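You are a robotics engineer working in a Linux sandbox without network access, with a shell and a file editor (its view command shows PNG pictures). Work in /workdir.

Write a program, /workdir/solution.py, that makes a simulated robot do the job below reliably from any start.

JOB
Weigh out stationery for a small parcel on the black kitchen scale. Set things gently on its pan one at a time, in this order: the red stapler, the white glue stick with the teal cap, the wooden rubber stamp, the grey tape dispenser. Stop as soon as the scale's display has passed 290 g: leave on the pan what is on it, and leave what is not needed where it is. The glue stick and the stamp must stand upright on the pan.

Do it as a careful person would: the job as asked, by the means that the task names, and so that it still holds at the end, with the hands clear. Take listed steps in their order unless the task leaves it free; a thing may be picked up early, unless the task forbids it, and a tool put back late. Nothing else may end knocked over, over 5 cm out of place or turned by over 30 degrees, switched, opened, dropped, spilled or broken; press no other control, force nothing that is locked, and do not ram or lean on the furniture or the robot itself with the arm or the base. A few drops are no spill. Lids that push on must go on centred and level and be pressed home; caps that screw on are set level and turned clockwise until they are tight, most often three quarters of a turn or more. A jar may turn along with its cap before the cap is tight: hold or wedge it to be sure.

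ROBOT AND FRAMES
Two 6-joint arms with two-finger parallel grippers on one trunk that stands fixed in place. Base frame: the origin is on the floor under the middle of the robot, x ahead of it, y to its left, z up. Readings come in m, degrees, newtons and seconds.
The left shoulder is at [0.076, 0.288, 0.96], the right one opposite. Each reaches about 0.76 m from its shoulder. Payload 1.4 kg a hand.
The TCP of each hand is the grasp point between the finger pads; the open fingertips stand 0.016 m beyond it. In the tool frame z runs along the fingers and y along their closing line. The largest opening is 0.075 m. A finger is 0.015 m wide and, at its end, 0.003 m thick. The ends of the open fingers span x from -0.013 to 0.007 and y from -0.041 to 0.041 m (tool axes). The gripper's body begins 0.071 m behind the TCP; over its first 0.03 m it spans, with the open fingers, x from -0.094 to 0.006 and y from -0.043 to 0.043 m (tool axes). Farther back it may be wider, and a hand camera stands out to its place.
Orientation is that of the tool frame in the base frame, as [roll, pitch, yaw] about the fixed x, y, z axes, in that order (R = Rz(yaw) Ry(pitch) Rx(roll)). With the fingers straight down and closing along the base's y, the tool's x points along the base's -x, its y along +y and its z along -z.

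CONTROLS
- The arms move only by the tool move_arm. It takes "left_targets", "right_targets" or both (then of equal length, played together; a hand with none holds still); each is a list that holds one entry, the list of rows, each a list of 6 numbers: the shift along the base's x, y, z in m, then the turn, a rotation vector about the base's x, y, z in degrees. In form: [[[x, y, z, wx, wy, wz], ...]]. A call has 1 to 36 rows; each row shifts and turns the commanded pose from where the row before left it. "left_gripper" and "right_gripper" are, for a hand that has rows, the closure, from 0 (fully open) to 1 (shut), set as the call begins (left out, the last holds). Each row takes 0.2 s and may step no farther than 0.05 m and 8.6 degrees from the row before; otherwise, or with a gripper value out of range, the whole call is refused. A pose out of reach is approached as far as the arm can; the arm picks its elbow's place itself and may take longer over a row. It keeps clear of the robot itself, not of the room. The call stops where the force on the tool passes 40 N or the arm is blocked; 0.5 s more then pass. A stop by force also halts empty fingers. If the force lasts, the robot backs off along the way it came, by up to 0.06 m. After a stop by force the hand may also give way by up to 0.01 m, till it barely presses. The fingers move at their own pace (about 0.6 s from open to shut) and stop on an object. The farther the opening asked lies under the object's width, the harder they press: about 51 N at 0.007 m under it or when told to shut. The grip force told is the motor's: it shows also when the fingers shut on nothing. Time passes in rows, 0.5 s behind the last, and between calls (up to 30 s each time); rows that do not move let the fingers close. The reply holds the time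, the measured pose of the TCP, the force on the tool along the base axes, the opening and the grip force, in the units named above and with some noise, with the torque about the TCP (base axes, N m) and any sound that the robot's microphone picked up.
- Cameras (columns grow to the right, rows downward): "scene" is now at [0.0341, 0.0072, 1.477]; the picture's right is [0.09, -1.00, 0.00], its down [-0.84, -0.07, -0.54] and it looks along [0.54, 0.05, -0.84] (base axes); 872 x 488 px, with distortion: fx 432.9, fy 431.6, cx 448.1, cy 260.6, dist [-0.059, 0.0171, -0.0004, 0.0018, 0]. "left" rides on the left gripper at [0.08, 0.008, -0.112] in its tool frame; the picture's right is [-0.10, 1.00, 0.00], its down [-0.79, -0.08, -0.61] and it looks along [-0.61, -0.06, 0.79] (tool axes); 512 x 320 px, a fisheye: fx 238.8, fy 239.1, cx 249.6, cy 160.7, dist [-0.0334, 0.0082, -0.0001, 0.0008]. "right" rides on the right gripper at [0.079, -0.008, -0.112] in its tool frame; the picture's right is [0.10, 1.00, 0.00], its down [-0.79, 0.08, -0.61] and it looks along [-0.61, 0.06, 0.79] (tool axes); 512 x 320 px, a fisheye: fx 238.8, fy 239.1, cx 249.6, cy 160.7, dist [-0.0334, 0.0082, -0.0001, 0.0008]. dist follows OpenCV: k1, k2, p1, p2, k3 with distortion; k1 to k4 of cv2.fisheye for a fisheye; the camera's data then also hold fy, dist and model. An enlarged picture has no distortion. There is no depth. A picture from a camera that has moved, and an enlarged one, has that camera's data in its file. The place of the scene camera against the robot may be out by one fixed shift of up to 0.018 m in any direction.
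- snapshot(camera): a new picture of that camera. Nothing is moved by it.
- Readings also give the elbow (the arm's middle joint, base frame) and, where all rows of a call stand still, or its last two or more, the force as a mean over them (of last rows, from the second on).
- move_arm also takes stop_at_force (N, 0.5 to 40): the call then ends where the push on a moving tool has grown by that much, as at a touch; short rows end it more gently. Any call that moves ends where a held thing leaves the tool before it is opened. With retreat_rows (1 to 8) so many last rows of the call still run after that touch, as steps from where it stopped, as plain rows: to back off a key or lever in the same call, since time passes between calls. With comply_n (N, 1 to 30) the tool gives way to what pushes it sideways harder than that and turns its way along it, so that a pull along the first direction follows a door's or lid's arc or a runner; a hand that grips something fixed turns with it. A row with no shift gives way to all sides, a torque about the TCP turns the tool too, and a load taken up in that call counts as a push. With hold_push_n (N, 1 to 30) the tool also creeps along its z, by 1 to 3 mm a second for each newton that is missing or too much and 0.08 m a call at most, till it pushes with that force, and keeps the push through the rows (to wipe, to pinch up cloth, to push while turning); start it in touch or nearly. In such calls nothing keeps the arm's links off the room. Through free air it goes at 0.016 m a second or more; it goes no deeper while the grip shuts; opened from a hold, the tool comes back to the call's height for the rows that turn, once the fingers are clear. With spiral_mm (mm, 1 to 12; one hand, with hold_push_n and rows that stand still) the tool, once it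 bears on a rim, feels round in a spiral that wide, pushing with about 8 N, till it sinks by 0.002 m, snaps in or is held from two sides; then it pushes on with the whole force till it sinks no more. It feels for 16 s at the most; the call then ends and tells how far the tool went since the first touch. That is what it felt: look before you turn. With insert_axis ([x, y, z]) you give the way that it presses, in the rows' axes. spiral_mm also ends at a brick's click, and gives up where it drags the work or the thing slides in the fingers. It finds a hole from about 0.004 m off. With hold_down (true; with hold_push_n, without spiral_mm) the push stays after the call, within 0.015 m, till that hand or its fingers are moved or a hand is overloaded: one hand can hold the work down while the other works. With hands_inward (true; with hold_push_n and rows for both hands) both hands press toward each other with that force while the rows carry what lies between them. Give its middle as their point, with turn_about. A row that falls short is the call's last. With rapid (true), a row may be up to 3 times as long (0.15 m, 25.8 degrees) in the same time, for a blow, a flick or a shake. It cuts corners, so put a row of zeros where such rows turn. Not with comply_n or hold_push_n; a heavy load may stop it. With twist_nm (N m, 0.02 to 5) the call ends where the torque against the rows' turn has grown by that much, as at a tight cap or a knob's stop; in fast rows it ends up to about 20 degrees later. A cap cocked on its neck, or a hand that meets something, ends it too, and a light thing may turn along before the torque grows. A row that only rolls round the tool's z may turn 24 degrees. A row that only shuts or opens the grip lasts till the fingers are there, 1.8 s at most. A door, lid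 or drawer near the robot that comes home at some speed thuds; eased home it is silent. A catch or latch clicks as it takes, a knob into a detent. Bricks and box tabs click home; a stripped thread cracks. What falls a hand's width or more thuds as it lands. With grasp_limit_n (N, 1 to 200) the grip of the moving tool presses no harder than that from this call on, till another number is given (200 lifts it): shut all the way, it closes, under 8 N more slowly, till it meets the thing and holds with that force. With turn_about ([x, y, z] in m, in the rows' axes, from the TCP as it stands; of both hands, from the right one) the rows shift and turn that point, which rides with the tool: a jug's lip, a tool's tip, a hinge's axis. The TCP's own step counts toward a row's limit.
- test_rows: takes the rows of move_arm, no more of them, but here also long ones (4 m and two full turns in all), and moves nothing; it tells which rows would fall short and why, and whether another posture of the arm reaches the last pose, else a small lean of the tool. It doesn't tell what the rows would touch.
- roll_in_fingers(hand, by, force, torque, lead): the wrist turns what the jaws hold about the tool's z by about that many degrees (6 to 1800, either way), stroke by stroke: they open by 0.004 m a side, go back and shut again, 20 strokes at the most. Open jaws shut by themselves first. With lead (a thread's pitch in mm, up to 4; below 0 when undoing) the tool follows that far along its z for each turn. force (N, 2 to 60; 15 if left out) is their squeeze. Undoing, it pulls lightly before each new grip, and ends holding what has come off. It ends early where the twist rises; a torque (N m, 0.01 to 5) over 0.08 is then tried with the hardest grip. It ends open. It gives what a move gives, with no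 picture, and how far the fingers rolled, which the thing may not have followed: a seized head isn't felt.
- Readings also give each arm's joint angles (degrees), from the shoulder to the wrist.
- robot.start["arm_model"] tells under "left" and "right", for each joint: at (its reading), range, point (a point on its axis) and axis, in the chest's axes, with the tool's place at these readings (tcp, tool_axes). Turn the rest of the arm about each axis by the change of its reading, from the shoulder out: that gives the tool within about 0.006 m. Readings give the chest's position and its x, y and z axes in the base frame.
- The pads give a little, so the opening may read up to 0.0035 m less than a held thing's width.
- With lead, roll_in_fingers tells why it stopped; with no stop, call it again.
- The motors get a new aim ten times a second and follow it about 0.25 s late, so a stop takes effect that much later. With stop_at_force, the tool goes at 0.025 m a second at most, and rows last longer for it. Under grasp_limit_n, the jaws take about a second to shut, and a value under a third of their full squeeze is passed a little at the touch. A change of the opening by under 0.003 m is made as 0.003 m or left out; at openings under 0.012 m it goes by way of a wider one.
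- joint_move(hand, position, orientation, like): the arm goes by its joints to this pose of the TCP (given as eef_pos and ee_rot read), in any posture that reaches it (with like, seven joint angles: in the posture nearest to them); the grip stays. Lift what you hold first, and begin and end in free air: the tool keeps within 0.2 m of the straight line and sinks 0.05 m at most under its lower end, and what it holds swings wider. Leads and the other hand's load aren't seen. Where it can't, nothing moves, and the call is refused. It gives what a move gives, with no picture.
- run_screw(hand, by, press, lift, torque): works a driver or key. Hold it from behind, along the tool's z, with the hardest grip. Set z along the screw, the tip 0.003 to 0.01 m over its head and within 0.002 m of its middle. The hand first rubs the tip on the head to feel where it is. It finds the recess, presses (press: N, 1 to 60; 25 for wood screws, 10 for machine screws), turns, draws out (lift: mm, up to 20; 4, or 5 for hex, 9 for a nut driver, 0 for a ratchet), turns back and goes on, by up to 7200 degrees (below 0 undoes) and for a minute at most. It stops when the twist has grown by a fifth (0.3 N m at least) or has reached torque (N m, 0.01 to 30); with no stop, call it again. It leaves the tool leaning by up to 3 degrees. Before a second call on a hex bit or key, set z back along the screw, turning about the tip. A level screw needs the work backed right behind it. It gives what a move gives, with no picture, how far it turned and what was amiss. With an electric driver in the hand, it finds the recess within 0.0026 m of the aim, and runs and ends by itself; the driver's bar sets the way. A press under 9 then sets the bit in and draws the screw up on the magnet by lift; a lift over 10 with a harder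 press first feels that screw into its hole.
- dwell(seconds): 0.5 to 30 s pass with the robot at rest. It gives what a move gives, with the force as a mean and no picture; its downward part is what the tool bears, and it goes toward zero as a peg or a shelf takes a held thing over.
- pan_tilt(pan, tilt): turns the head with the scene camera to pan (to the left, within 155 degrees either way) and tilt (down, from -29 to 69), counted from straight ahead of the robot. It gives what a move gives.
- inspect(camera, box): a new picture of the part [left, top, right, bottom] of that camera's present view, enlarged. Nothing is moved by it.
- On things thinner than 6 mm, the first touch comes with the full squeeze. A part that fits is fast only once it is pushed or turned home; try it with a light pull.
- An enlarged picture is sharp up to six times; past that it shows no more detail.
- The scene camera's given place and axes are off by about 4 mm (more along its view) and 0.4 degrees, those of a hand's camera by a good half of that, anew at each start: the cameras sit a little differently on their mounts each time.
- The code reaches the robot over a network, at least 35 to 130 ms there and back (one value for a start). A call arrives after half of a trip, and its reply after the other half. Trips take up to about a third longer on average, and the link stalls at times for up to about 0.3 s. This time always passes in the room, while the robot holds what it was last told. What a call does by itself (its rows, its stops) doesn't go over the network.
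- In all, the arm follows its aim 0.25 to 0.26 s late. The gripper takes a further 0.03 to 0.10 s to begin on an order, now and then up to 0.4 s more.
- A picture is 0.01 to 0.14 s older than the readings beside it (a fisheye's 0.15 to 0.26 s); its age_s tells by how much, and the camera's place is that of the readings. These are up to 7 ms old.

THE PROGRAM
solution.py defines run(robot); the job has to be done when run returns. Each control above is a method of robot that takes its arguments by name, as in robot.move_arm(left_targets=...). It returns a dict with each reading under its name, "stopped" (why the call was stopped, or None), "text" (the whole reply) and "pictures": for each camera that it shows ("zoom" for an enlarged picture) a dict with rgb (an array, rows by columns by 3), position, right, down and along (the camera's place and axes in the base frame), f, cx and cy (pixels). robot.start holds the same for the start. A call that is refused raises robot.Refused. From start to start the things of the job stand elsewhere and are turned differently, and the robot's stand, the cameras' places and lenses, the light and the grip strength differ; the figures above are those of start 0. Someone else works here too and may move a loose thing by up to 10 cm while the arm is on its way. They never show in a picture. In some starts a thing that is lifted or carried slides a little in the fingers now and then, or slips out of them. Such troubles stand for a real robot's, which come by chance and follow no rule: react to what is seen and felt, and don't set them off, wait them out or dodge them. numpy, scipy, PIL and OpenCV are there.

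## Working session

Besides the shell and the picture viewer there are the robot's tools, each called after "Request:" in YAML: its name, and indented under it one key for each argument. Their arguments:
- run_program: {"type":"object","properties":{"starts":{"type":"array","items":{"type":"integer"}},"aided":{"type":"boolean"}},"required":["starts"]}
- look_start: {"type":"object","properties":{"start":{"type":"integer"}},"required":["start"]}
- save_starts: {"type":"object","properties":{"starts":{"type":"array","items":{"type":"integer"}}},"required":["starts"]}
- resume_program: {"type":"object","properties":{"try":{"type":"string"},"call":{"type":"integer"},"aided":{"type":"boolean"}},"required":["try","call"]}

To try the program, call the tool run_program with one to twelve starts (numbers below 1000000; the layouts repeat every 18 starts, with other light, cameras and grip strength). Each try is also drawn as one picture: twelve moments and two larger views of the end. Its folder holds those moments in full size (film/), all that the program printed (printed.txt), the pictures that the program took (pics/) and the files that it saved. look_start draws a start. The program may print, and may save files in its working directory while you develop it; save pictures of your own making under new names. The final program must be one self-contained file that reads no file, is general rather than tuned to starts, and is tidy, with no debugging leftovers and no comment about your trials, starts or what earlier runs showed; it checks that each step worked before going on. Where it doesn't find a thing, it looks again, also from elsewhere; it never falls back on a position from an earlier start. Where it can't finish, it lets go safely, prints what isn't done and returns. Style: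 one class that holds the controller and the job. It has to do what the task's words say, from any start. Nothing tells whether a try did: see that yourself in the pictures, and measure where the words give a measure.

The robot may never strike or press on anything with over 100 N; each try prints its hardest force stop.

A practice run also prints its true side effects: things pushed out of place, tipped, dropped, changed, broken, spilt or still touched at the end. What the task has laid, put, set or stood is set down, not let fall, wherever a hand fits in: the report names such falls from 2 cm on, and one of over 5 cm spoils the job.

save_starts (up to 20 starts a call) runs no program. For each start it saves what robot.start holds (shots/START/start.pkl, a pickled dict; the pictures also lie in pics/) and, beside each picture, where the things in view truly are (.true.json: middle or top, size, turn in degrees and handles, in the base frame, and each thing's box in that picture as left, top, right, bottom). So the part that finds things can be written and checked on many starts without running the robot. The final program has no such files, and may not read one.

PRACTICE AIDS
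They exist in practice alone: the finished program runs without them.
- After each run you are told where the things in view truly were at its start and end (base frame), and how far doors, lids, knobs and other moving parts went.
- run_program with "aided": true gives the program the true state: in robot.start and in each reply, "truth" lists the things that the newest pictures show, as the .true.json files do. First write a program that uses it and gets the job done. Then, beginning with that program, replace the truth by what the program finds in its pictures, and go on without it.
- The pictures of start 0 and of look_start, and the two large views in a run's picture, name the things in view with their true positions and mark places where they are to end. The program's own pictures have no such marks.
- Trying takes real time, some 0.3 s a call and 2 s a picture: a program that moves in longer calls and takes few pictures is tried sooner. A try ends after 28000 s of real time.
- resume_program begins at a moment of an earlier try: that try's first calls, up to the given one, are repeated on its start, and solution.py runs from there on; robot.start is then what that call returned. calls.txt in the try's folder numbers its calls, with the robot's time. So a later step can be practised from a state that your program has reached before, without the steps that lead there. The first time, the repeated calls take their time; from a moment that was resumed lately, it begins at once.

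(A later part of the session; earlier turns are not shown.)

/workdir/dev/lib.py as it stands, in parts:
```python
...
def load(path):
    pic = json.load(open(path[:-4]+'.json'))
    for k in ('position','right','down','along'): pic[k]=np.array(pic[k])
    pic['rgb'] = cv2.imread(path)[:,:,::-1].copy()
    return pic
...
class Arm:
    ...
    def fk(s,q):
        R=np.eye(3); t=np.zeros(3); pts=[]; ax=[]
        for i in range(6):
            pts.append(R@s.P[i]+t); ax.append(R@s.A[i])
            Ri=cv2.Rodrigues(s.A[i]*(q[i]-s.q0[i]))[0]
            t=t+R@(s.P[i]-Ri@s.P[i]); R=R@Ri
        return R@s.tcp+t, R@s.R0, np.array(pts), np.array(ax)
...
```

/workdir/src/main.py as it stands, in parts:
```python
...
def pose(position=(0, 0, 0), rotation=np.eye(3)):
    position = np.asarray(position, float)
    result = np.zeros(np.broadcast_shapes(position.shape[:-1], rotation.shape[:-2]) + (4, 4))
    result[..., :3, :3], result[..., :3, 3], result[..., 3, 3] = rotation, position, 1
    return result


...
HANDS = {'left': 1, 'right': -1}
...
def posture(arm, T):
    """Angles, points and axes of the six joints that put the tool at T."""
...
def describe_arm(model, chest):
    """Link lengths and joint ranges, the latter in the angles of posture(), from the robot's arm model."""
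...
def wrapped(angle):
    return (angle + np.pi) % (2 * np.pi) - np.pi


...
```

View /workdir/start0/pics/000_scene.png

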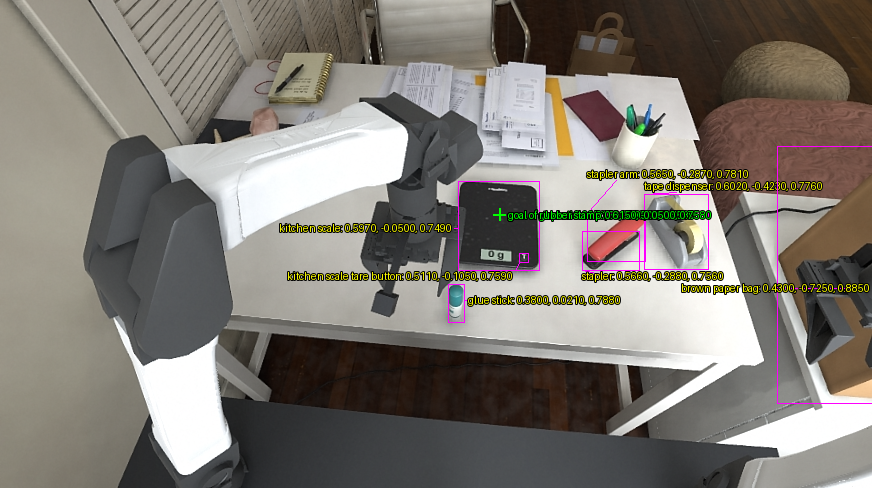

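```bash
cd /workdir; cat dev/calviews.py; echo ------; cat dev/errmodel2.py; echo ------; cat dev/ocr.py | head -60; echo -----; cat dev/disp.py; cat dev/fing2.py; ls runs/007_start12 runs/007_start12/*/ | head -60; cat runs/007_start12/calls.txt | head -70
```

```text
# offline: calibrated views with true object poses, for shape modelling
from fit import *
PAR=(0.0845,0.1095,0.0195,-0.086,0.03,0.012,0.019,0.003)
out=[]
for run in sorted(glob.glob('runs/00[67]*')):
    log=pickle.load(open(run+'/log.pkl','rb')); st=run.split('start')[-1]
    d=pickle.load(open(f'shots/{st}/start.pkl','rb'))
    T={}
    for c in ['scene','left','right']:
        for t in json.load(open(f'shots/{st}/pics/000_{c}.true.json'))['things']: T[t['name']]=t
    S=np.array(T['kitchen scale']['centre'])-[0,0,0.009]
    def corrected(pic,R,t):
        p=dict(pic); p['position']=R.T@(pic['position']-t)+S
        for k in('right','down','along'): p[k]=R.T@pic[k]
        return p
    for h in ('left','right','scene'):
        if h=='scene':
            E=[e for e in log if e['tag']=='kitchen scale pan']
            if not E: continue
            pic=dict(E[0]['pic']); pic['rgb']=(pic['rgb']/255.)**2.2; R,t,res=fit_scale(pic,S,PAR)
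            for e in log:
                if e['cam']=='scene' and e['tag'] in T: 
                    p=dict(e['pic']); p['position']=p['position']-(t-S); out.append(dict(run=run,cam=h,tag=e['tag'],pic=p,T=T))
            continue
        arm=Arm(d['arm_model'][h],np.array(d['chest position'])); A=[];b=[]
        def JJ(e):
            q=np.radians(np.array(e['r'][h+'_joint angles'])[[0,1,3,4,5,6]]); p,R,pts,ax=arm.fk(q)
            M=np.zeros((6,3)); M[:3]=R
            return np.c_[np.vstack([np.cross(ax,p-pts).T,ax.T]),M]
        for e in log:
            if e['cam']!=h or e['tag']!='scale': continue
            pic=dict(e['pic']); pic['rgb']=(pic['rgb']/255.)**2.2; R,t,res=fit_scale(pic,S,PAR)
            p=np.array(e['r'][h+'_eef_pos']); dp=R.T@(p-t)+S-p
            if res>0.2 or np.abs(dp).max()>0.035: continue
            A.append(JJ(e)); b.append(np.r_[dp,Rot.from_matrix(R.T).as_rotvec()])
            out.append(dict(run=run,cam=h,tag='scale',pic=corrected(e['pic'],R,t),T=T,raw=e))
        w=np.tile([1/0.002]*3+[1/np.radians(0.3)]*3,len(b)); A=np.vstack(A); b=np.concatenate(b)
        x=np.linalg.lstsq(np.vstack([A*w[:,None],np.diag([1/np.radians(3)]*6+[1/0.003]*3)]),np.r_[b*w,np.zeros(9)],rcond=None)[0]
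        r=(b-A@x).reshape(-1,6); print(run,h,len(r),(np.sqrt((r**2).mean(0))*[1e3,1e3,1e3,57,57,57]).round(1),(x[6:]*1000).round(1))
        for e in log:
            if e['cam']==h and e['tag'].split()[-1] in ('far','above','near','at'):
                v=JJ(e)@x; R=cv2.Rodrigues(v[3:])[0]; p0=np.array(e['r'][h+'_eef_pos']); p=dict(e['pic'])
                p['position']=p0+v[:3]+R@(p['position']-p0)
                for k in('right','down','along'): p[k]=R@p[k]
                out.append(dict(run=run,cam=h,tag=e['tag'],pic=p,T=T,raw=e))
pickle.dump(out,open('dev/views.pkl','wb'))
# side views rectified onto each thing's middle plane
rows=[]
for n in ('stapler','tape dispenser','rubber stamp','glue stick'):
    c=[]
    for v in out:
        t=v['T'][n]; C=np.array(t['centre']); C[2]=0.74; R=Rot.from_euler('z',t['yaw'],degrees=True).as_matrix()
        l=R.T@(v['pic']['position']-C-[0,0,.04]); dist=np.linalg.norm(l); uv=proj(v['pic'],C+[0,0,0.04])[0]
        if v['cam']=='scene' or not(60<uv[0]<450 and 40<uv[1]<330): continue
        if n=='glue stick': R=Rot.from_euler('z',np.arctan2(*(v['pic']['position']-C)[1::-1])+np.pi/2).as_matrix(); l=R.T@(v['pic']['position']-C-[0,0,.04])
        c.append((-abs(l[1])/dist+dist*0.3,v,C,R,l/dist))
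    c.sort(key=lambda a:a[0]); ims=[]
    for _,v,C,R,l in c[:2]:
        X,Z=np.meshgrid(np.arange(-.09,.09,1/4000),np.arange(.1,-.01,-1/4000))
        uv=proj(v['pic'],np.c_[X.ravel(),0*X.ravel(),Z.ravel()]@R.T+C).reshape(*X.shape,2).astype('f')
        im=cv2.remap(v['pic']['rgb'][:,:,::-1].copy(),uv[...,0],uv[...,1],cv2.INTER_CUBIC)
        for k in range(0,720,40): im[::8,k]=(255,0,0)
        for k in range(0,440,40): im[k,::8]=(255,0,0)
        cv2.putText(im,str(l.round(2)),(5,20),0,.6,(0,0,255),1); ims.append(im[:440,:720])
    rows.append(np.hstack(ims))
cv2.imwrite('dev/a.jpg',np.vstack(rows))
------
from fit import *
import fit
np.set_printoptions(precision=1,suppress=True,linewidth=200)
d=pickle.load(open('shots/0/start.pkl','rb'))
arms={h:Arm(d['arm_model'][h],np.array(d['chest position'])) for h in ('left','right')}
logs={run:pickle.load(open(run+'/log.pkl','rb')) for run in sorted(glob.glob('runs/006*'))}
def ev(par,verbose=False):
  tot=[];mounts=[];allr=[]
  for run,log in logs.items():
    S=np.array([t for t in log[0]['truth'] if t['name']=='kitchen scale pan'][0]['top'])-[0.018,0,0.018]
    for h in ('left','right'):
      A=[];b=[];cs=[]
      for e in log:
        if e['cam']!=h: continue
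        pic=dict(e['pic']); pic['rgb']=(pic['rgb']/255.)**2.2
        R,t,res=fit_scale(pic,S,par)
        p=np.array(e['r'][h+'_eef_pos']); dp=R.T@(p-t)+S-p; w=Rot.from_matrix(R.T).as_rotvec()
        if np.abs(dp).max()>0.04: continue
        q=np.array(e['r'][h+'_joint angles'])[[0,1,3,4,5,6]]
        p,R,pts,ax=arms[h].fk(np.radians(q))
        J=np.vstack([np.cross(ax,p-pts).T,ax.T])
        M=np.zeros((6,6)); M[:3,:3]=R; M[3:,3:]=R
        cam=R@[0.08,0,-0.112]; M[:3,3:]=np.cross(R.T,-cam).T
        A.append(np.c_[J,M]); b.append(np.r_[dp,w]); cs.append(res)
      w=np.tile([1/0.0015]*3+[1/np.radians(0.3)]*3,len(b)); A=np.vstack(A); b=np.concatenate(b)
      pr=np.r_[[1/np.radians(3)]*6,[1/0.002]*3,[1/np.radians(0.25)]*3]
      x=np.linalg.lstsq(np.vstack([A*w[:,None],np.diag(pr)]),np.r_[b*w,np.zeros(12)],rcond=None)[0]
      r=(b-A@x).reshape(-1,6); allr.append(r); mounts.append(x[6:9]*1000); tot+=cs
      if verbose: print(run,h,np.degrees(x[:6]),x[6:9]*1000)
  r=np.vstack(allr)
  print(par,len(r),'cost %.3f'%np.mean(tot),'rms',np.sqrt((r[:,:3]**2).mean(0))*1000,np.degrees(np.sqrt((r[:,3:]**2).mean(0)))*10,'mount',np.mean(mounts,0),np.std(mounts,0))
ev((0.085,0.11,0.02,-0.086,0.03,0.012,0.018,0.003),True)
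ev((0.085,0.11,0.02,-0.086,0.0302,0.0121,0.018,0.003))
ev((0.0845,0.1095,0.0195,-0.086,0.03,0.012,0.018,0.003))
ev((0.0845,0.1095,0.0195,-0.086,0.03,0.012,0.0185,0.003))
ev((0.0845,0.1095,0.0195,-0.086,0.03,0.012,0.019,0.003))
ev((0.085,0.11,0.02,-0.086,0.03,0.012,0.019,0.003))
ev((0.084,0.109,0.019,-0.086,0.03,0.012,0.018,0.003))
------
import pickle,cv2,numpy as np
D=pickle.load(open('dev/disp.pkl','rb'))
def cells(face):
    ink=1-face/cv2.blur(cv2.dilate(face,np.ones((21,21))),(21,21))
    ink=ink[4:-4,6:-6]; solid=ink>0.5*np.percentile(ink,98)
    columns=np.flatnonzero(solid.sum(0)>1); left,right=columns[0],columns[np.argmax(np.diff(columns))]+1
    rows=np.flatnonzero(solid[:,left:right].sum(1)>1); top,bottom=rows[0],rows[-1]+1
    n=max(1,round((right-left)/(0.78*(bottom-top))+0.12)); pad=round(0.05*(bottom-top))
    return np.hsplit(cv2.resize(ink[top:bottom,max(0,left-pad):right+pad],(8*n,11),interpolation=cv2.INTER_AREA),n)
T={}
for n,im,m in D:
    c=cells(im)
    if len(c)!=len(str(n)): print('count',n,len(c)); continue
    if m>0.9:
        for ch,x in zip(str(n),c): T.setdefault(int(ch),[]).append(x/np.percentile(x,97))
A=np.array([np.mean(T[k],0) for k in range(10)]); Q=np.clip(np.round(A*2),0,2).astype(int)
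for r in range(11): print(' '.join(''.join('.+#'[v] for v in Q[k,r]) for k in range(10)))
for blur in (0,3,5):
  o=[]
  for n,im,m in D:
    if blur: im=cv2.GaussianBlur(im+np.random.randn(*im.shape).astype('f')*25,(0,0),blur)
    s=np.array([[np.corrcoef(x.ravel(),q.ravel())[0,1] for q in Q] for x in cells(im)]); ss=np.sort(s,1)
    o.append((int(''.join(map(str,s.argmax(1))))==n,n,round(ss[:,-1].min(),2),round((ss[:,-1]-ss[:,-2]).min(),2)))
  print(blur,[x[1:] for x in o if not x[0]],sorted(float(x[2]) for x in o)[:8],sorted(float(x[3]) for x in o)[:8])
-----
from vis import *
LAB={8:{17:0,18:103,19:394,21:230,30:230,31:230,32:230,34:270,43:270,44:270,45:270,47:270,60:270},
12:{17:0,18:287,19:503,21:230,30:230,31:230,32:230,34:270,43:270,44:270,45:299,47:315,60:935},
13:{17:2,18:159,19:472,21:230,30:642,31:610,32:740,34:270,43:270,44:289,45:397,47:315,56:915,57:1381,58:1347,60:935}}
DISPLAY=[('light',slab(12,30,0,19.5,x=-86))]
out=[]
for st,L in LAB.items():
    log=pickle.load(open(f'runs/007_start{st}/log.pkl','rb'))
    S=[t for t in json.load(open(f'shots/{st}/pics/000_scene.true.json'))['things'] if t['name']=='kitchen scale'][0]['centre'][:2]+[.74]
    for i,n in L.items():
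        v=mkview(log[i]['pic']); T=pose(S); sc,T1=align(v,DISPLAY,T,.025); f=fit(v,DISPLAY,T1,T1,spread(5,10,.5,1))
        y,x=np.meshgrid(np.arange(29.875,-30,-.25),np.arange(11.875,-12,-.25)-86)
        uv=project(v,apply(f['pose'],np.c_[x.ravel(),y.ravel(),np.full(x.size,19.5)]/1000)).reshape(*x.shape,2)
        im=sample(v['rgb'].astype('f').mean(2),uv); out.append((n,im,f['match']))
pickle.dump(out,open('dev/disp.pkl','wb'))
ims=[]
for n,im,m in out:
    im=cv2.cvtColor(im.astype('u1'),cv2.COLOR_GRAY2BGR); im[::4,::20]=(0,0,255); im[::20,::4]=(0,0,255); cv2.putText(im,'%d %.2f'%(n,m),(2,10),0,.35,(255,0,0)); ims.append(np.pad(im,((2,2),(2,2),(0,0))))
sheet(ims,6)
from vis import *
import lib
Y,Z=np.meshgrid(np.arange(-.085,.085,.0002),np.arange(.03,-.075,-.0002)); G=np.c_[np.full(Y.size,0.004),Y.ravel(),Z.ravel()]
rows=[]
for h in ('left','right'):
    ims=[]
    for st in range(18):
        d=pickle.load(open(f'shots/{st}/start.pkl','rb')); p=d['pictures'][h]
        uv=lib.proj(p,apply(handpose(d,h),G)).reshape(*Y.shape,2).astype('f')
        g=p['rgb'].astype('f').mean(2); g/=np.percentile(g,80); ims.append(np.clip(cv2.remap(g,uv,None,cv2.INTER_CUBIC),0,0.8))
    ref=ims[0]
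    for it in range(3):
        Ms=[]; al=[]
        for im in ims:
            best=None; r=cv2.matchTemplate(cv2.Laplacian(cv2.GaussianBlur(im,(0,0),4),-1),cv2.Laplacian(cv2.GaussianBlur(ref,(0,0),4),-1)[50:-50,50:-50],cv2.TM_CCORR); y,x=np.unravel_index(r.argmax(),r.shape); Ms.append((x-50,y-50))
        Ms=np.array(Ms,float); Ms-=Ms.mean(0)
        ref=np.percentile([cv2.warpAffine(im,np.array([[1,0,-m[0]],[0,1,-m[1]]]),im.shape[::-1],borderMode=cv2.BORDER_REPLICATE) for im,m in zip(ims,Ms)],60,axis=0).astype('f')
    print(h,(Ms*0.2).round(1).tolist(),Ms.std(0)*.2)
    im=cv2.cvtColor((ref/0.8*255).astype('u1'),cv2.COLOR_GRAY2BGR)
    for y in range(-80,81,10): k=int((y+85)*5); im[::5,k]=(0,0,255); cv2.putText(im,str(y),(k+2,12),0,.35,(255,0,0))
    for z in range(20,-71,-10): k=int((30-z)*5); im[k,::5]=(0,0,255); cv2.putText(im,str(z),(2,k-2),0,.35,(255,0,0))
    rows.append(cv2.resize(im,None,fx=1.6,fy=1.6))
sheet(rows,1)
runs/007_start12:
calls.txt
film
film.png
log.pkl
pics
printed.txt
solution.py

runs/007_start12/film/:
00_0s.png
01_17s.png
02_33s.png
03_50s.png
04_63s.png
05_76s.png
06_100s.png
07_106s.png
08_125s.png
09_138s.png
10_163s.png
11_174s.png

runs/007_start12/pics/:
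000_left.json
000_left.png
000_right.json
000_right.png
000_scene.json
000_scene.png
003_scene.json
003_scene.png
005_zoom.json
005_zoom.png
008_zoom.json
008_zoom.png
010_zoom.json
010_zoom.png
012_zoom.json
012_zoom.png
016_zoom.json
016_zoom.png
018_zoom.json
018_zoom.png
021_zoom.json
021_zoom.png
023_zoom.json
023_zoom.png
025_scene.json
025_scene.png
027_zoom.json
027_zoom.png
030_zoom.json
030_zoom.png
032_zoom.json
032_zoom.png
037_zoom.json
037_zoom.png
041_zoom.json
041_zoom.png
1 2.5 s move_arm
2 3.8 s pan_tilt
3 3.9 s snapshot
4 6.9 s move_arm
5 7.0 s inspect
6 9.8 s move_arm
7 9.8 s inspect
8 11.3 s move_arm
9 11.3 s inspect
10 13.8 s move_arm
11 13.8 s inspect
12 16.8 s move_arm
13 19.4 s move_arm
14 19.5 s inspect
15 20.5 s move_arm
16 20.6 s inspect
17 23.4 s move_arm
18 23.5 s inspect
19 24.9 s move_arm
20 25.0 s inspect
21 27.6 s move_arm
22 27.7 s snapshot
23 29.7 s move_arm
24 29.7 s inspect
25 32.7 s move_arm
26 32.8 s inspect
27 35.4 s move_arm
28 35.4 s inspect
29 36.4 s move_arm
30 37.2 s move_arm
31 38.0 s move_arm
32 38.0 s inspect
33 39.2 s move_arm
34 40.0 s move_arm
35 40.8 s move_arm
36 40.8 s inspect
37 40.9 s inspect
38 44.3 s move_arm
39 44.4 s inspect
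40 46.2 s move_arm
41 46.2 s inspect
42 48.0 s move_arm
43 49.8 s move_arm
44 50.6 s move_arm
45 50.6 s inspect
46 52.0 s move_arm
47 52.8 s move_arm
48 52.9 s inspect
49 53.9 s move_arm
50 54.6 s move_arm
51 54.7 s inspect
52 55.5 s move_arm
53 56.2 s move_arm
54 56.3 s inspect
55 57.9 s move_arm
56 58.0 s inspect
57 59.8 s move_arm
58 60.7 s move_arm
59 63.3 s move_arm
60 63.4 s inspect
61 63.5 s snapshot
62 63.5 s snapshot
63 66.8 s move_arm
64 66.8 s inspect
65 69.8 s move_arm
66 69.9 s inspect
67 71.7 s move_arm
68 71.7 s inspect
69 72.7 s move_arm
70 73.5 s move_arm
```

```bash
cd /workdir; sed -n '/^def run/,$p' runs/007_start12/solution.py; cat runs/007_start12/printed.txt | head -60; python3 - <<'E'
import pickle,numpy as np
d=pickle.load(open('shots/12/start.pkl','rb'))
for k,v in d.items():
    if k not in('pictures',): print(k, str(v)[:900])
E
cat shots/0/pics/000_scene.true.json | python3 -c "import json,sys; [print(t) for t in json.load(sys.stdin)['things']]"
```

```text
def run(robot):
    b=Bot2(robot); b.park()
    robot.pan_tilt(pan=-10,tilt=58)
    r=robot.snapshot(camera='scene'); pic=r['pictures']['scene']
    T={t['name']:t for t in r['truth']}
    S=np.array(T['kitchen scale pan']['top'])-[0.018,0,0.018]
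    c=proj(pic,S+[-0.086,0,0.018])[0]; dbox=[c[0]-60,c[1]-35,c[0]+60,c[1]+35]
    def truth(n):
        for t in robot.snapshot(camera='scene')['truth']: T[t['name']]=t
        return T[n]
    for h in ('left','right'):
        b.calib(h,S); b.go(h,[0.2,0.38 if h=='left' else -0.38,1.0],DOWN)
    try:
      for n,h,z,place,ph in (('stapler','right',0.042,(0.018,-0.06),0),('glue stick','left',0.072,(0.07,0.058),-25),('rubber stamp','left',0.061,(-0.02,0.06),-25),('tape dispenser','right',0.035,(0.018,0.003),0)):
        t=truth(n); C=np.array(t['centre']); C[2]=0.74+z; tilt=30
        az=np.degrees(np.arctan2(C[1]-(0.3 if h=='left' else -0.3),C[0]-0.06))
        head=az if n=='glue stick' else (t['yaw']+(ph if n=='rubber stamp' else 0)-az+90)%180-90+az
        R=tool(head,tilt); print(n,'head',head,'az',az)
        for dh,tl in ((-45,40),(45,15)):
            R2=tool(az+dh,tl); p=C-R2@[-0.02,0,0.07]; p[2]=max(p[2],0.88)
            if b.arm[h].ik(p,R2) is not None:
                b.move(h,p+[0,0,0.03],R2); b.look(h,[100,0,400,230],n+' far')
        b.move(h,C+[0,0,0.12],R); b.look(h,[100,0,400,230],n+' above')
        b.move(h,C+[0,0,0.045],R,fix=2); b.look(h,[100,0,400,230],n+' near')
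        b.move(h,C,R,0.015,fix=2); b.look(h,[100,0,400,230],n+' at')
        if n=='stapler':
            c2=proj(pic,C+[0,0,0.06])[0]; b.look('scene',[c2[0]-70,c2[1]-70,c2[0]+70,c2[1]+70],'hand')
        b.grip(h,1.0,6,grasp_limit_n=30); print('grip',b.r[h+'_grip_width'],b.r[h+'_grip_force'])
        b.look(h,[100,0,400,230],n+' shut')
        b.move(h,C+[0,0,0.11],R,0.02); b.look(h,[100,0,400,230],n+' lifted'); w=b.r[h+'_grip_width']; print('grip',w,b.r[h+'_grip_force'])
        P=S+[place[0],place[1],0.018+z]; R=tool(ph,tilt)
        b.move(h,P+[0,0,0.10],R,0.03); b.move(h,P+[0,0,0.02],R,0.015,fix=1); b.look(h,[100,0,400,230],n+' hover')
        for dz in (0.004,0.001,-0.002):
            b.move(h,P+[0,0,dz],R,0.005,fix=1); b.look('scene',dbox,n+' disp'); print(dz,b.r[h+'_force'])
        b.grip(h,1-min(0.075,w+0.014)/0.075,4); b.look(h,[100,0,400,230],n+' free')
        b.move(h,P+[0,0,0.11],R,0.02); b.grip(h,0,1)
        b.go(h,[0.2,0.38 if h=='left' else -0.38,1.0],DOWN)
        b.look('scene',dbox,n+' weight'); print(truth(n))
    finally:
        b.save()
left dq [-1.4 -0.   1.   1.9 -1.4  1.5] [0.0007 0.0023 0.0009 0.0047 0.0087 0.0066]
right dq [ 1.2 -0.3  0.3 -0.2  2.6 -0.8] [0.0013 0.0051 0.0009 0.0083 0.0063 0.0104]
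stapler head -24.999999999999986 az 7.167238728519763
   err [-5.4  0.4 -3.8] [-0.3  0.9  0. ]
   err [2.1 0.5 2.2] [ 0.1 -0.5  0.2]
   err [1.3 0.5 1.8] [ 0.  -0.3  0.3]
   err [-3.9  0.7 -2.6] [-0.2  0.7  0.3]
   err [-0.7  0.8 -0. ] [0.  0.1 0.1]
   err [1.3 0.4 1.2] [ 0.1 -0.2 -0. ]
grip 0.0355 25.3
grip 0.0355 26.4
   err [3.1 3.1 3. ] [ 0.6 -1.3  0.5]
   err [1.3 2.4 4.5] [ 0.1 -0.4  0.1]
   err [3.3 2.9 3. ] [ 0.5 -1.   0.1]
   err [1.  0.3 2.1] [-0.  -0.3 -0.1]
0.004 [1.2, 0.3, -0.9]
   err [1.2 1.5 1.3] [-0.  -0.5  0. ]
   err [1.7 0.7 1.3] [ 0.  -0.5 -0.1]
0.001 [-0.2, -0.2, 0.3]
   err [ 1.7  1.8 -1.3] [ 0.  -0.5 -0. ]
   err [ 1.7  1.3 -1.1] [ 0.1 -0.4 -0. ]
-0.002 [-3.0, -1.1, 3.2]
{'name': 'stapler', 'centre': [0.465, -0.112, 0.774], 'size': [0.15, 0.038, 0.032], 'yaw': -180.0, 'tilt': 0, 'foot_top_z': [0.758, 0.79]}
glue stick head -41.40874096279447 az -41.40874096279447
   err [-1.1  3.3 -2. ] [ 0.3  0.8 -0.2]
   err [0.5 0.  1.5] [-0.  -0.1  0.1]
   err [ 0.8 -1.1  1.5] [-0.1 -0.2  0.1]
   err [-0.8  2.  -2. ] [0.3 0.2 0.2]
   err [-0.3 -0.   0.4] [0.1 0.  0.1]
grip 0.0235 25.5
grip 0.0235 32.0
   err [ 2.1  1.  -6.8] [0.2 0.3 0.5]
   err [ 1.9 -0.3  4.6] [-0.3 -0.3  0.3]
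   err [ 0.9  0.2 -5.6] [0.  0.1 0.3]
   err [0.8 0.1 0.4] [0.1 0.  0.2]
0.004 [-2.1, 1.8, 1.8]
   err [ 0.8  0.1 -3. ] [0.1 0.  0.2]
   err [-0.2  0.7 -2.8] [0.2 0.3 0.2]
0.001 [0.2, -0.6, 2.0]
   err [ 0.   0.7 -5.2] [0.2 0.3 0.2]
   err [ 1.  -0.4  0.5] [ 0.2 -0.   0.2]
-0.002 [2.7, -1.6, 0.8]
{'name': 'glue stick', 'centre': [0.512, 0.002, 0.806], 'size': [0.025, 0.024, 0.097], 'yaw': -171.0, 'tilt': 0, 'foot_top_z': [0.758, 0.855]}
rubber stamp head -68.00000000000001 az -8.074583205337618
   err [-3.1 -0.8 -3.9] [ 0.   0.4 -0.1]
   err [ 1.5 -0.3  1.4] [-0.1 -0.3  0.2]
   err [0.7 0.5 1.5] [-0.  -0.1  0.2]
   err [-2.2 -0.1 -3.1] [-0.1  0.3  0.1]
   err [1.  0.2 0.7] [-0.1  0.   0.1]
   err [1.  0.  0.6] [-0.1  0.   0.1]
grip 0.0296 31.3
grip 0.0297 31.4
   err [ 1.9 -0.8 -2.4] [0.2 0.  0.5]
   err [ 2.9 -1.4  3.3] [-0.1 -0.4  0.1]
   err [ 1.  -0.9 -3.2] [ 0.1  0.1 -0. ]
   err [ 0.3 -0.3 -0.7] [ 0.2  0.2 -0. ]
0.004 [-0.7, -0.2, 1.8]
   err [ 1.4 -0.5 -2.6] [ 0.1  0.1 -0. ]
   err [ 0.7 -0.8  0.9] [ 0. -0. -0.]
0.001 [-0.2, 0.4, 1.7]
stopped None
text clock: 0.0
left_eef_pos: [0.3184, 0.0965, 0.9427]
left_ee_rot: [-179.3, 0.1, 179.7]
left_force: [0.1, -0.3, 0.8]
left_torque: [0.0, 0.01, 0.0]
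left_grip_width: 0.075
left_grip_force: 0.1
left_joint angles: [33.7, 20.3, 0.0, 89.1, 70.2, 89.5, 33.4]
left_elbow: [0.1533, 0.2377, 1.208]
right_eef_pos: [0.257, -0.0893, 1.0027]
right_ee_rot: [179.5, 0.0, -180.0]
right_force: [0.5, 0.7, -0.4]
right_torque: [0.01, -0.01, 0.01]
right_grip_width: 0.075
right_grip_force: 0.1
right_joint angles: [41.0, 10.4, 0.0, 88.1, 81.2, 89.7, 41.0]
right_elbow: [0.1111, -0.2561, 1.2199]
chest position: [0.0, -0.0, 0.9601]
chest axes: [[1.0, -0.0002, 0.0], [0.0002, 1.0, 0.0], [0.0, 0.0, 1.0]]
head pan, tilt: [-24.1, 64.0]
clock 0.0
left_eef_pos [0.3184, 0.0965, 0.9427]
left_ee_rot [-179.3, 0.1, 179.7]
left_force [0.1, -0.3, 0.8]
left_torque [0.0, 0.01, 0.0]
left_grip_width 0.075
left_grip_force 0.1
left_joint angles [33.7, 20.3, 0.0, 89.1, 70.2, 89.5, 33.4]
left_elbow [0.1533, 0.2377, 1.208]
right_eef_pos [0.257, -0.0893, 1.0027]
right_ee_rot [179.5, 0.0, -180.0]
right_force [0.5, 0.7, -0.4]
right_torque [0.01, -0.01, 0.01]
right_grip_width 0.075
right_grip_force 0.1
right_joint angles [41.0, 10.4, 0.0, 88.1, 81.2, 89.7, 41.0]
right_elbow [0.1111, -0.2561, 1.2199]
chest position [0.0, -0.0, 0.9601]
chest axes [[1.0, -0.0002, 0.0], [0.0002, 1.0, 0.0], [0.0, 0.0, 1.0]]
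head pan, tilt [-24.1, 64.0]
arm_model {'left': {'at': [33.72, 20.29, 0.0, 89.11, 70.16, 89.5, 33.43], 'range': [[-148.0, 173.0], [-88.0, 118.0], [0.0, 0.0], [2.0, 175.0], [-88.0, 88.0], [2.0, 178.0], [-118.0, 118.0]], 'point': [[0.06, 0.3, -0.0409], [0.0766, 0.2889, 0.0], [0.0766, 0.2889, 0.0], [0.1528, 0.2381, 0.2476], [0.3616, 0.0987, 0.2229], [0.3949, 0.0765, 0.1492], [0.3621, 0.098, 0.1136]], 'axis': [[0.0, 0.0, -1.0], [0.5551, 0.8318, 0.0], [0.0, 0.0, 0.0], [0.5551, 0.8318, 0.0], [0.5551, 0.8318, 0.0], [0.8318, -0.5551, 0.0078], [-0.0016, 0.0117, 0.9999]], 'slides': [False, False, False, False, False, False, False], 'tcp': [0.3183, 0.0967, -0.0175], 'tool_axes': [[-1.0, 0.0051, -0.0017], [0.0051, 0.9999, -0.0116], [0.0016, -0.0117, -0.9999]]}, 'right': {'at': [40.99, 10.37, 0.0, 88.05, 81.23, 89.67, 41.01], 'range': [[-148.0, 173.0], [-88.0, 118.0], [0.0, 0.0], [2.0, 175.0], [-88.0, 88.0], [2.0, 178.0], [-118.0, 118.0]]
{'name': 'stapler', 'centre': [0.566, -0.288, 0.756], 'size': [0.15, 0.038, 0.032], 'yaw': 133.0, 'tilt': 0, 'foot_top_z': [0.74, 0.772], 'box': [582, 231, 639, 270]}
{'name': 'kitchen scale pan', 'top': [0.615, -0.05, 0.758], 'size': [0.146, 0.14], 'yaw': -90.0}
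{'name': 'glue stick', 'centre': [0.38, 0.021, 0.788], 'size': [0.025, 0.024, 0.097], 'yaw': -139.0, 'tilt': 0, 'foot_top_z': [0.74, 0.837], 'box': [448, 284, 464, 322]}
{'name': 'rubber stamp', 'centre': [0.517, 0.152, 0.779], 'size': [0.062, 0.032, 0.078], 'yaw': 133.0, 'tilt': 0, 'foot_top_z': [0.74, 0.818], 'handles': [[0.517, 0.152, 0.801]]}
{'name': 'tape dispenser', 'centre': [0.602, -0.423, 0.776], 'size': [0.15, 0.058, 0.072], 'yaw': -161.0, 'tilt': 0, 'foot_top_z': [0.74, 0.812], 'box': [644, 194, 708, 269]}
{'name': 'kitchen scale tare button', 'centre': [0.511, -0.105, 0.759], 'handles': [[0.511, -0.105, 0.761]], 'moves': 'slides', 'axis': [0.0, 0.0, -1.0], 'now': -0.0, 'shut_open': [0.0, 0.002], 'box': [519, 253, 528, 262]}
{'name': 'brown paper bag', 'centre': [0.43, -0.725, 0.885], 'corners': [[0.575, -0.81, 0.74], [0.575, -0.64, 0.884], [0.285, -0.64, 0.74], [0.285, -0.81, 0.74]], 'top_z': 1.166, 'box': [777, 146, 924, 403]}
{'name': 'kitchen scale', 'centre': [0.597, -0.05, 0.749], 'size': [0.17, 0.22, 0.018], 'yaw': -90.0, 'tilt': 0, 'foot_top_z': [0.74, 0.758], 'box': [458, 181, 539, 270]}
{'name': 'stapler arm', 'centre': [0.565, -0.287, 0.781], 'handles': [[0.593, -0.317, 0.796]], 'moves': 'turns', 'axis': [0.73, 0.68, 0.0], 'pivot': [0.526, -0.245, 0.764], 'now': -0.0, 'shut_open': [0.0, 9.0], 'box': [587, 213, 645, 261]}
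```

View /workdir/runs/007_start12/film.png

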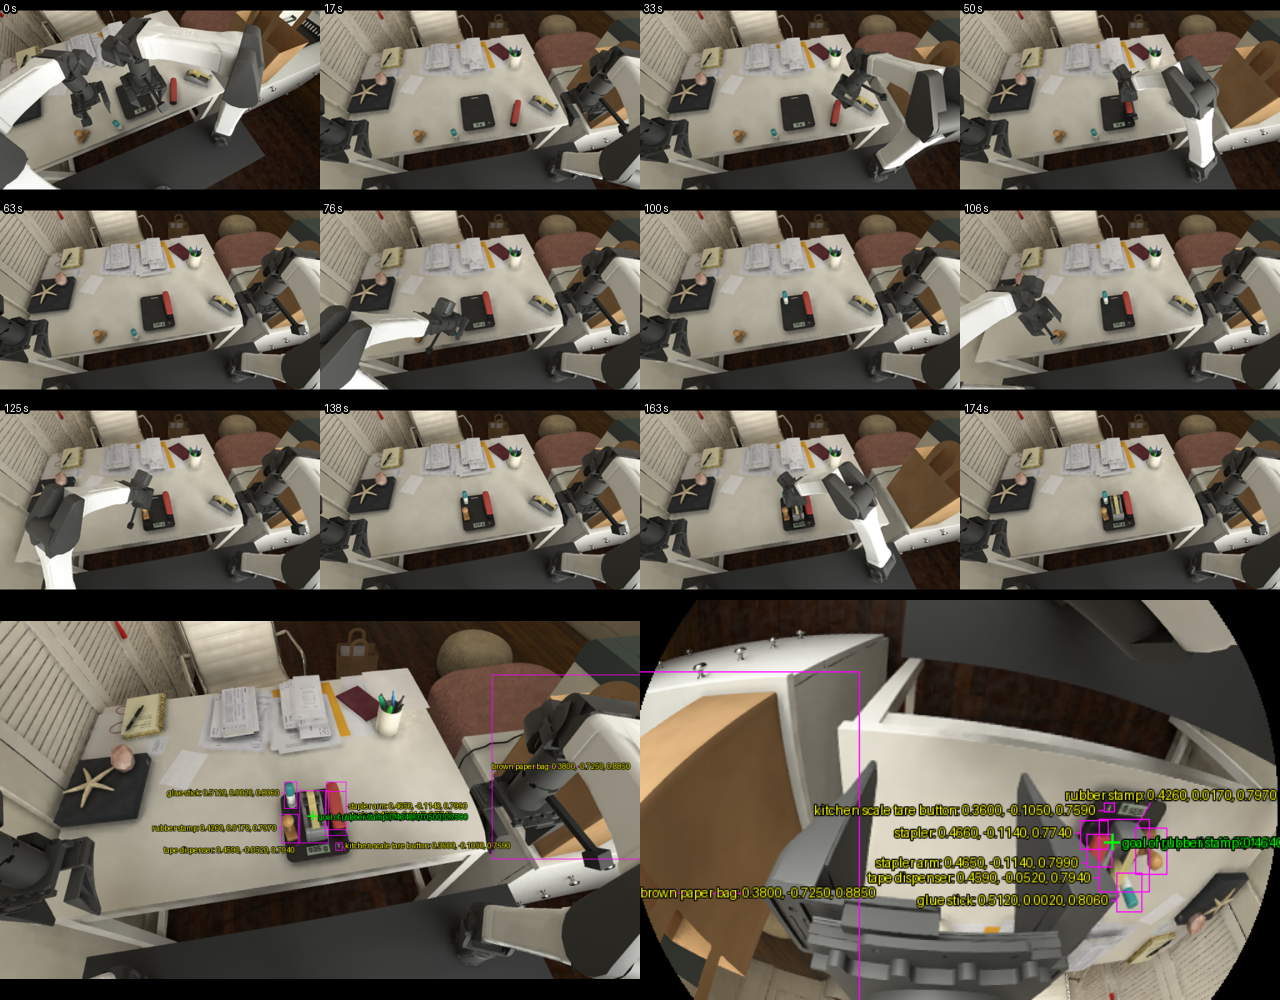

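```bash
cd /workdir; python3 - <<'E'
import pickle,numpy as np,sys
src=open('src/main.py').read().replace('#CLASS#','')
exec(src)
sys.path.insert(0,'dev')
import lib
np.set_printoptions(precision=3,suppress=True,linewidth=200)
S=set()
for st in range(18):
    d=pickle.load(open(f'shots/{st}/start.pkl','rb'))
    S.add(tuple((c,p['f'],p['cx'],p['cy'],p['rgb'].shape) for c,p in sorted(d['pictures'].items())))
print(S)
for h in HANDS:
    arm=describe_arm(d['arm_model'][h],d['chest position'])
    print({k:(np.degrees(v) if k in('middle','play') else v) for k,v in arm.items()})
    A=lib.Arm(d['arm_model'][h],np.array(d['chest position']))
    rng=np.random.default_rng(0); worst=0
    for i in range(200):
        q=A.q0+rng.uniform(-.6,.6,6); q=np.clip(q,A.lim[:,0],A.lim[:,1])
        p,R,pts,ax=A.fk(q); a,P,X=posture(arm,pose(p,R))
        e=abs(abs(wrapped(a-arm['middle']))-abs(q-A.lim.mean(1))).max(); worst=max(worst,e)
    print(np.degrees(worst))
E
```

```text
{(('left', 238.8, 249.6, 160.7, (320, 512, 3)), ('right', 238.8, 249.6, 160.7, (320, 512, 3)), ('scene', 342.1, 448.1, 260.6, (488, 872, 3))), (('left', 238.8, 249.6, 160.7, (320, 512, 3)), ('right', 238.8, 249.6, 160.7, (320, 512, 3)), ('scene', 394.3, 448.1, 260.6, (488, 872, 3))), (('left', 238.8, 249.6, 160.7, (320, 512, 3)), ('right', 238.8, 249.6, 160.7, (320, 512, 3)), ('scene', 405.9, 448.1, 260.6, (488, 872, 3))), (('left', 238.8, 249.6, 160.7, (320, 512, 3)), ('right', 238.8, 249.6, 160.7, (320, 512, 3)), ('scene', 361.2, 448.1, 260.6, (488, 872, 3))), (('left', 238.8, 249.6, 160.7, (320, 512, 3)), ('right', 238.8, 249.6, 160.7, (320, 512, 3)), ('scene', 341.5, 448.1, 260.6, (488, 872, 3))), (('left', 238.8, 249.6, 160.7, (320, 512, 3)), ('right', 238.8, 249.6, 160.7, (320, 512, 3)), ('scene', 332.4, 448.1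, 260.6, (488, 872, 3))), (('left', 238.8, 249.6, 160.7, (320, 512, 3)), ('right', 238.8, 249.6, 160.7, (320, 512, 3)), ('scene', 334.3, 448.1, 260.6, (488, 872, 3))), (('left', 238.8, 249.6, 160.7, (320, 512, 3)), ('right', 238.8, 249.6, 160.7, (320, 512, 3)), ('scene', 432.9, 448.1, 260.6, (488, 872, 3))), (('left', 238.8, 249.6, 160.7, (320, 512, 3)), ('right', 238.8, 249.6, 160.7, (320, 512, 3)), ('scene', 382.2, 448.1, 260.6, (488, 872, 3))), (('left', 238.8, 249.6, 160.7, (320, 512, 3)), ('right', 238.8, 249.6, 160.7, (320, 512, 3)), ('scene', 457.1, 448.1, 260.6, (488, 872, 3))), (('left', 238.8, 249.6, 160.7, (320, 512, 3)), ('right', 238.8, 249.6, 160.7, (320, 512, 3)), ('scene', 430.6, 448.1, 260.6, (488, 872, 3))), (('left', 238.8, 249.6, 160.7, (320, 512, 3)), ('right', 238.8, 249.6, 160.7, (320, 512, 3)), ('scene', 364.9, 448.1, 260.6, (488, 872, 3))), (('left', 238.8, 249.6, 160.7, (320, 512, 3)), ('right', 238.8, 249.6, 160.7, (320, 512, 3)), ('scene', 340.4, 448.1, 260.6, (488, 872, 3))), (('left', 238.8, 249.6, 160.7, (320, 512, 3)), ('right', 238.8, 249.6, 160.7, (320, 512, 3)), ('scene', 404.0, 448.1, 260.6, (488, 872, 3))), (('left', 238.8, 249.6, 160.7, (320, 512, 3)), ('right', 238.8, 249.6, 160.7, (320, 512, 3)), ('scene', 455.2, 448.1, 260.6, (488, 872, 3))), (('left', 238.8, 249.6, 160.7, (320, 512, 3)), ('right', 238.8, 249.6, 160.7, (320, 512, 3)), ('scene', 376.7, 448.1, 260.6, (488, 872, 3))), (('left', 238.8, 249.6, 160.7, (320, 512, 3)), ('right', 238.8, 249.6, 160.7, (320, 512, 3)), ('scene', 437.7, 448.1, 260.6, (488, 872, 3))), (('left', 238.8, 249.6, 160.7, (320, 512, 3)), ('right', 238.8, 249.6, 160.7, (320, 512, 3)), ('scene', 447.1, 448.1, 260.6, (488, 872, 3)))}
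{'base': array([0.06, 0.3 , 0.96]), 'wrist': array([-0.044,  0.   , -0.166]), 'lengths': array([0.02 , 0.264, 0.252, 0.074]), 'middle': array([-12.498,  14.976,  74.752,  13.766,  -0.   , 180.002]), 'play': array([160.5, 103. ,  86.5,  88. ,  88. , 118. ])}
0.01786890588332347
{'base': array([ 0.06, -0.3 ,  0.96]), 'wrist': array([-0.044, -0.   , -0.166]), 'lengths': array([0.02 , 0.264, 0.252, 0.074]), 'middle': array([  12.491,   15.007,   74.744,   13.754,   -0.001, -180.005]), 'play': array([160.5, 103. ,  86.5,  88. ,  88. , 118. ])}
0.016662393122569473
```

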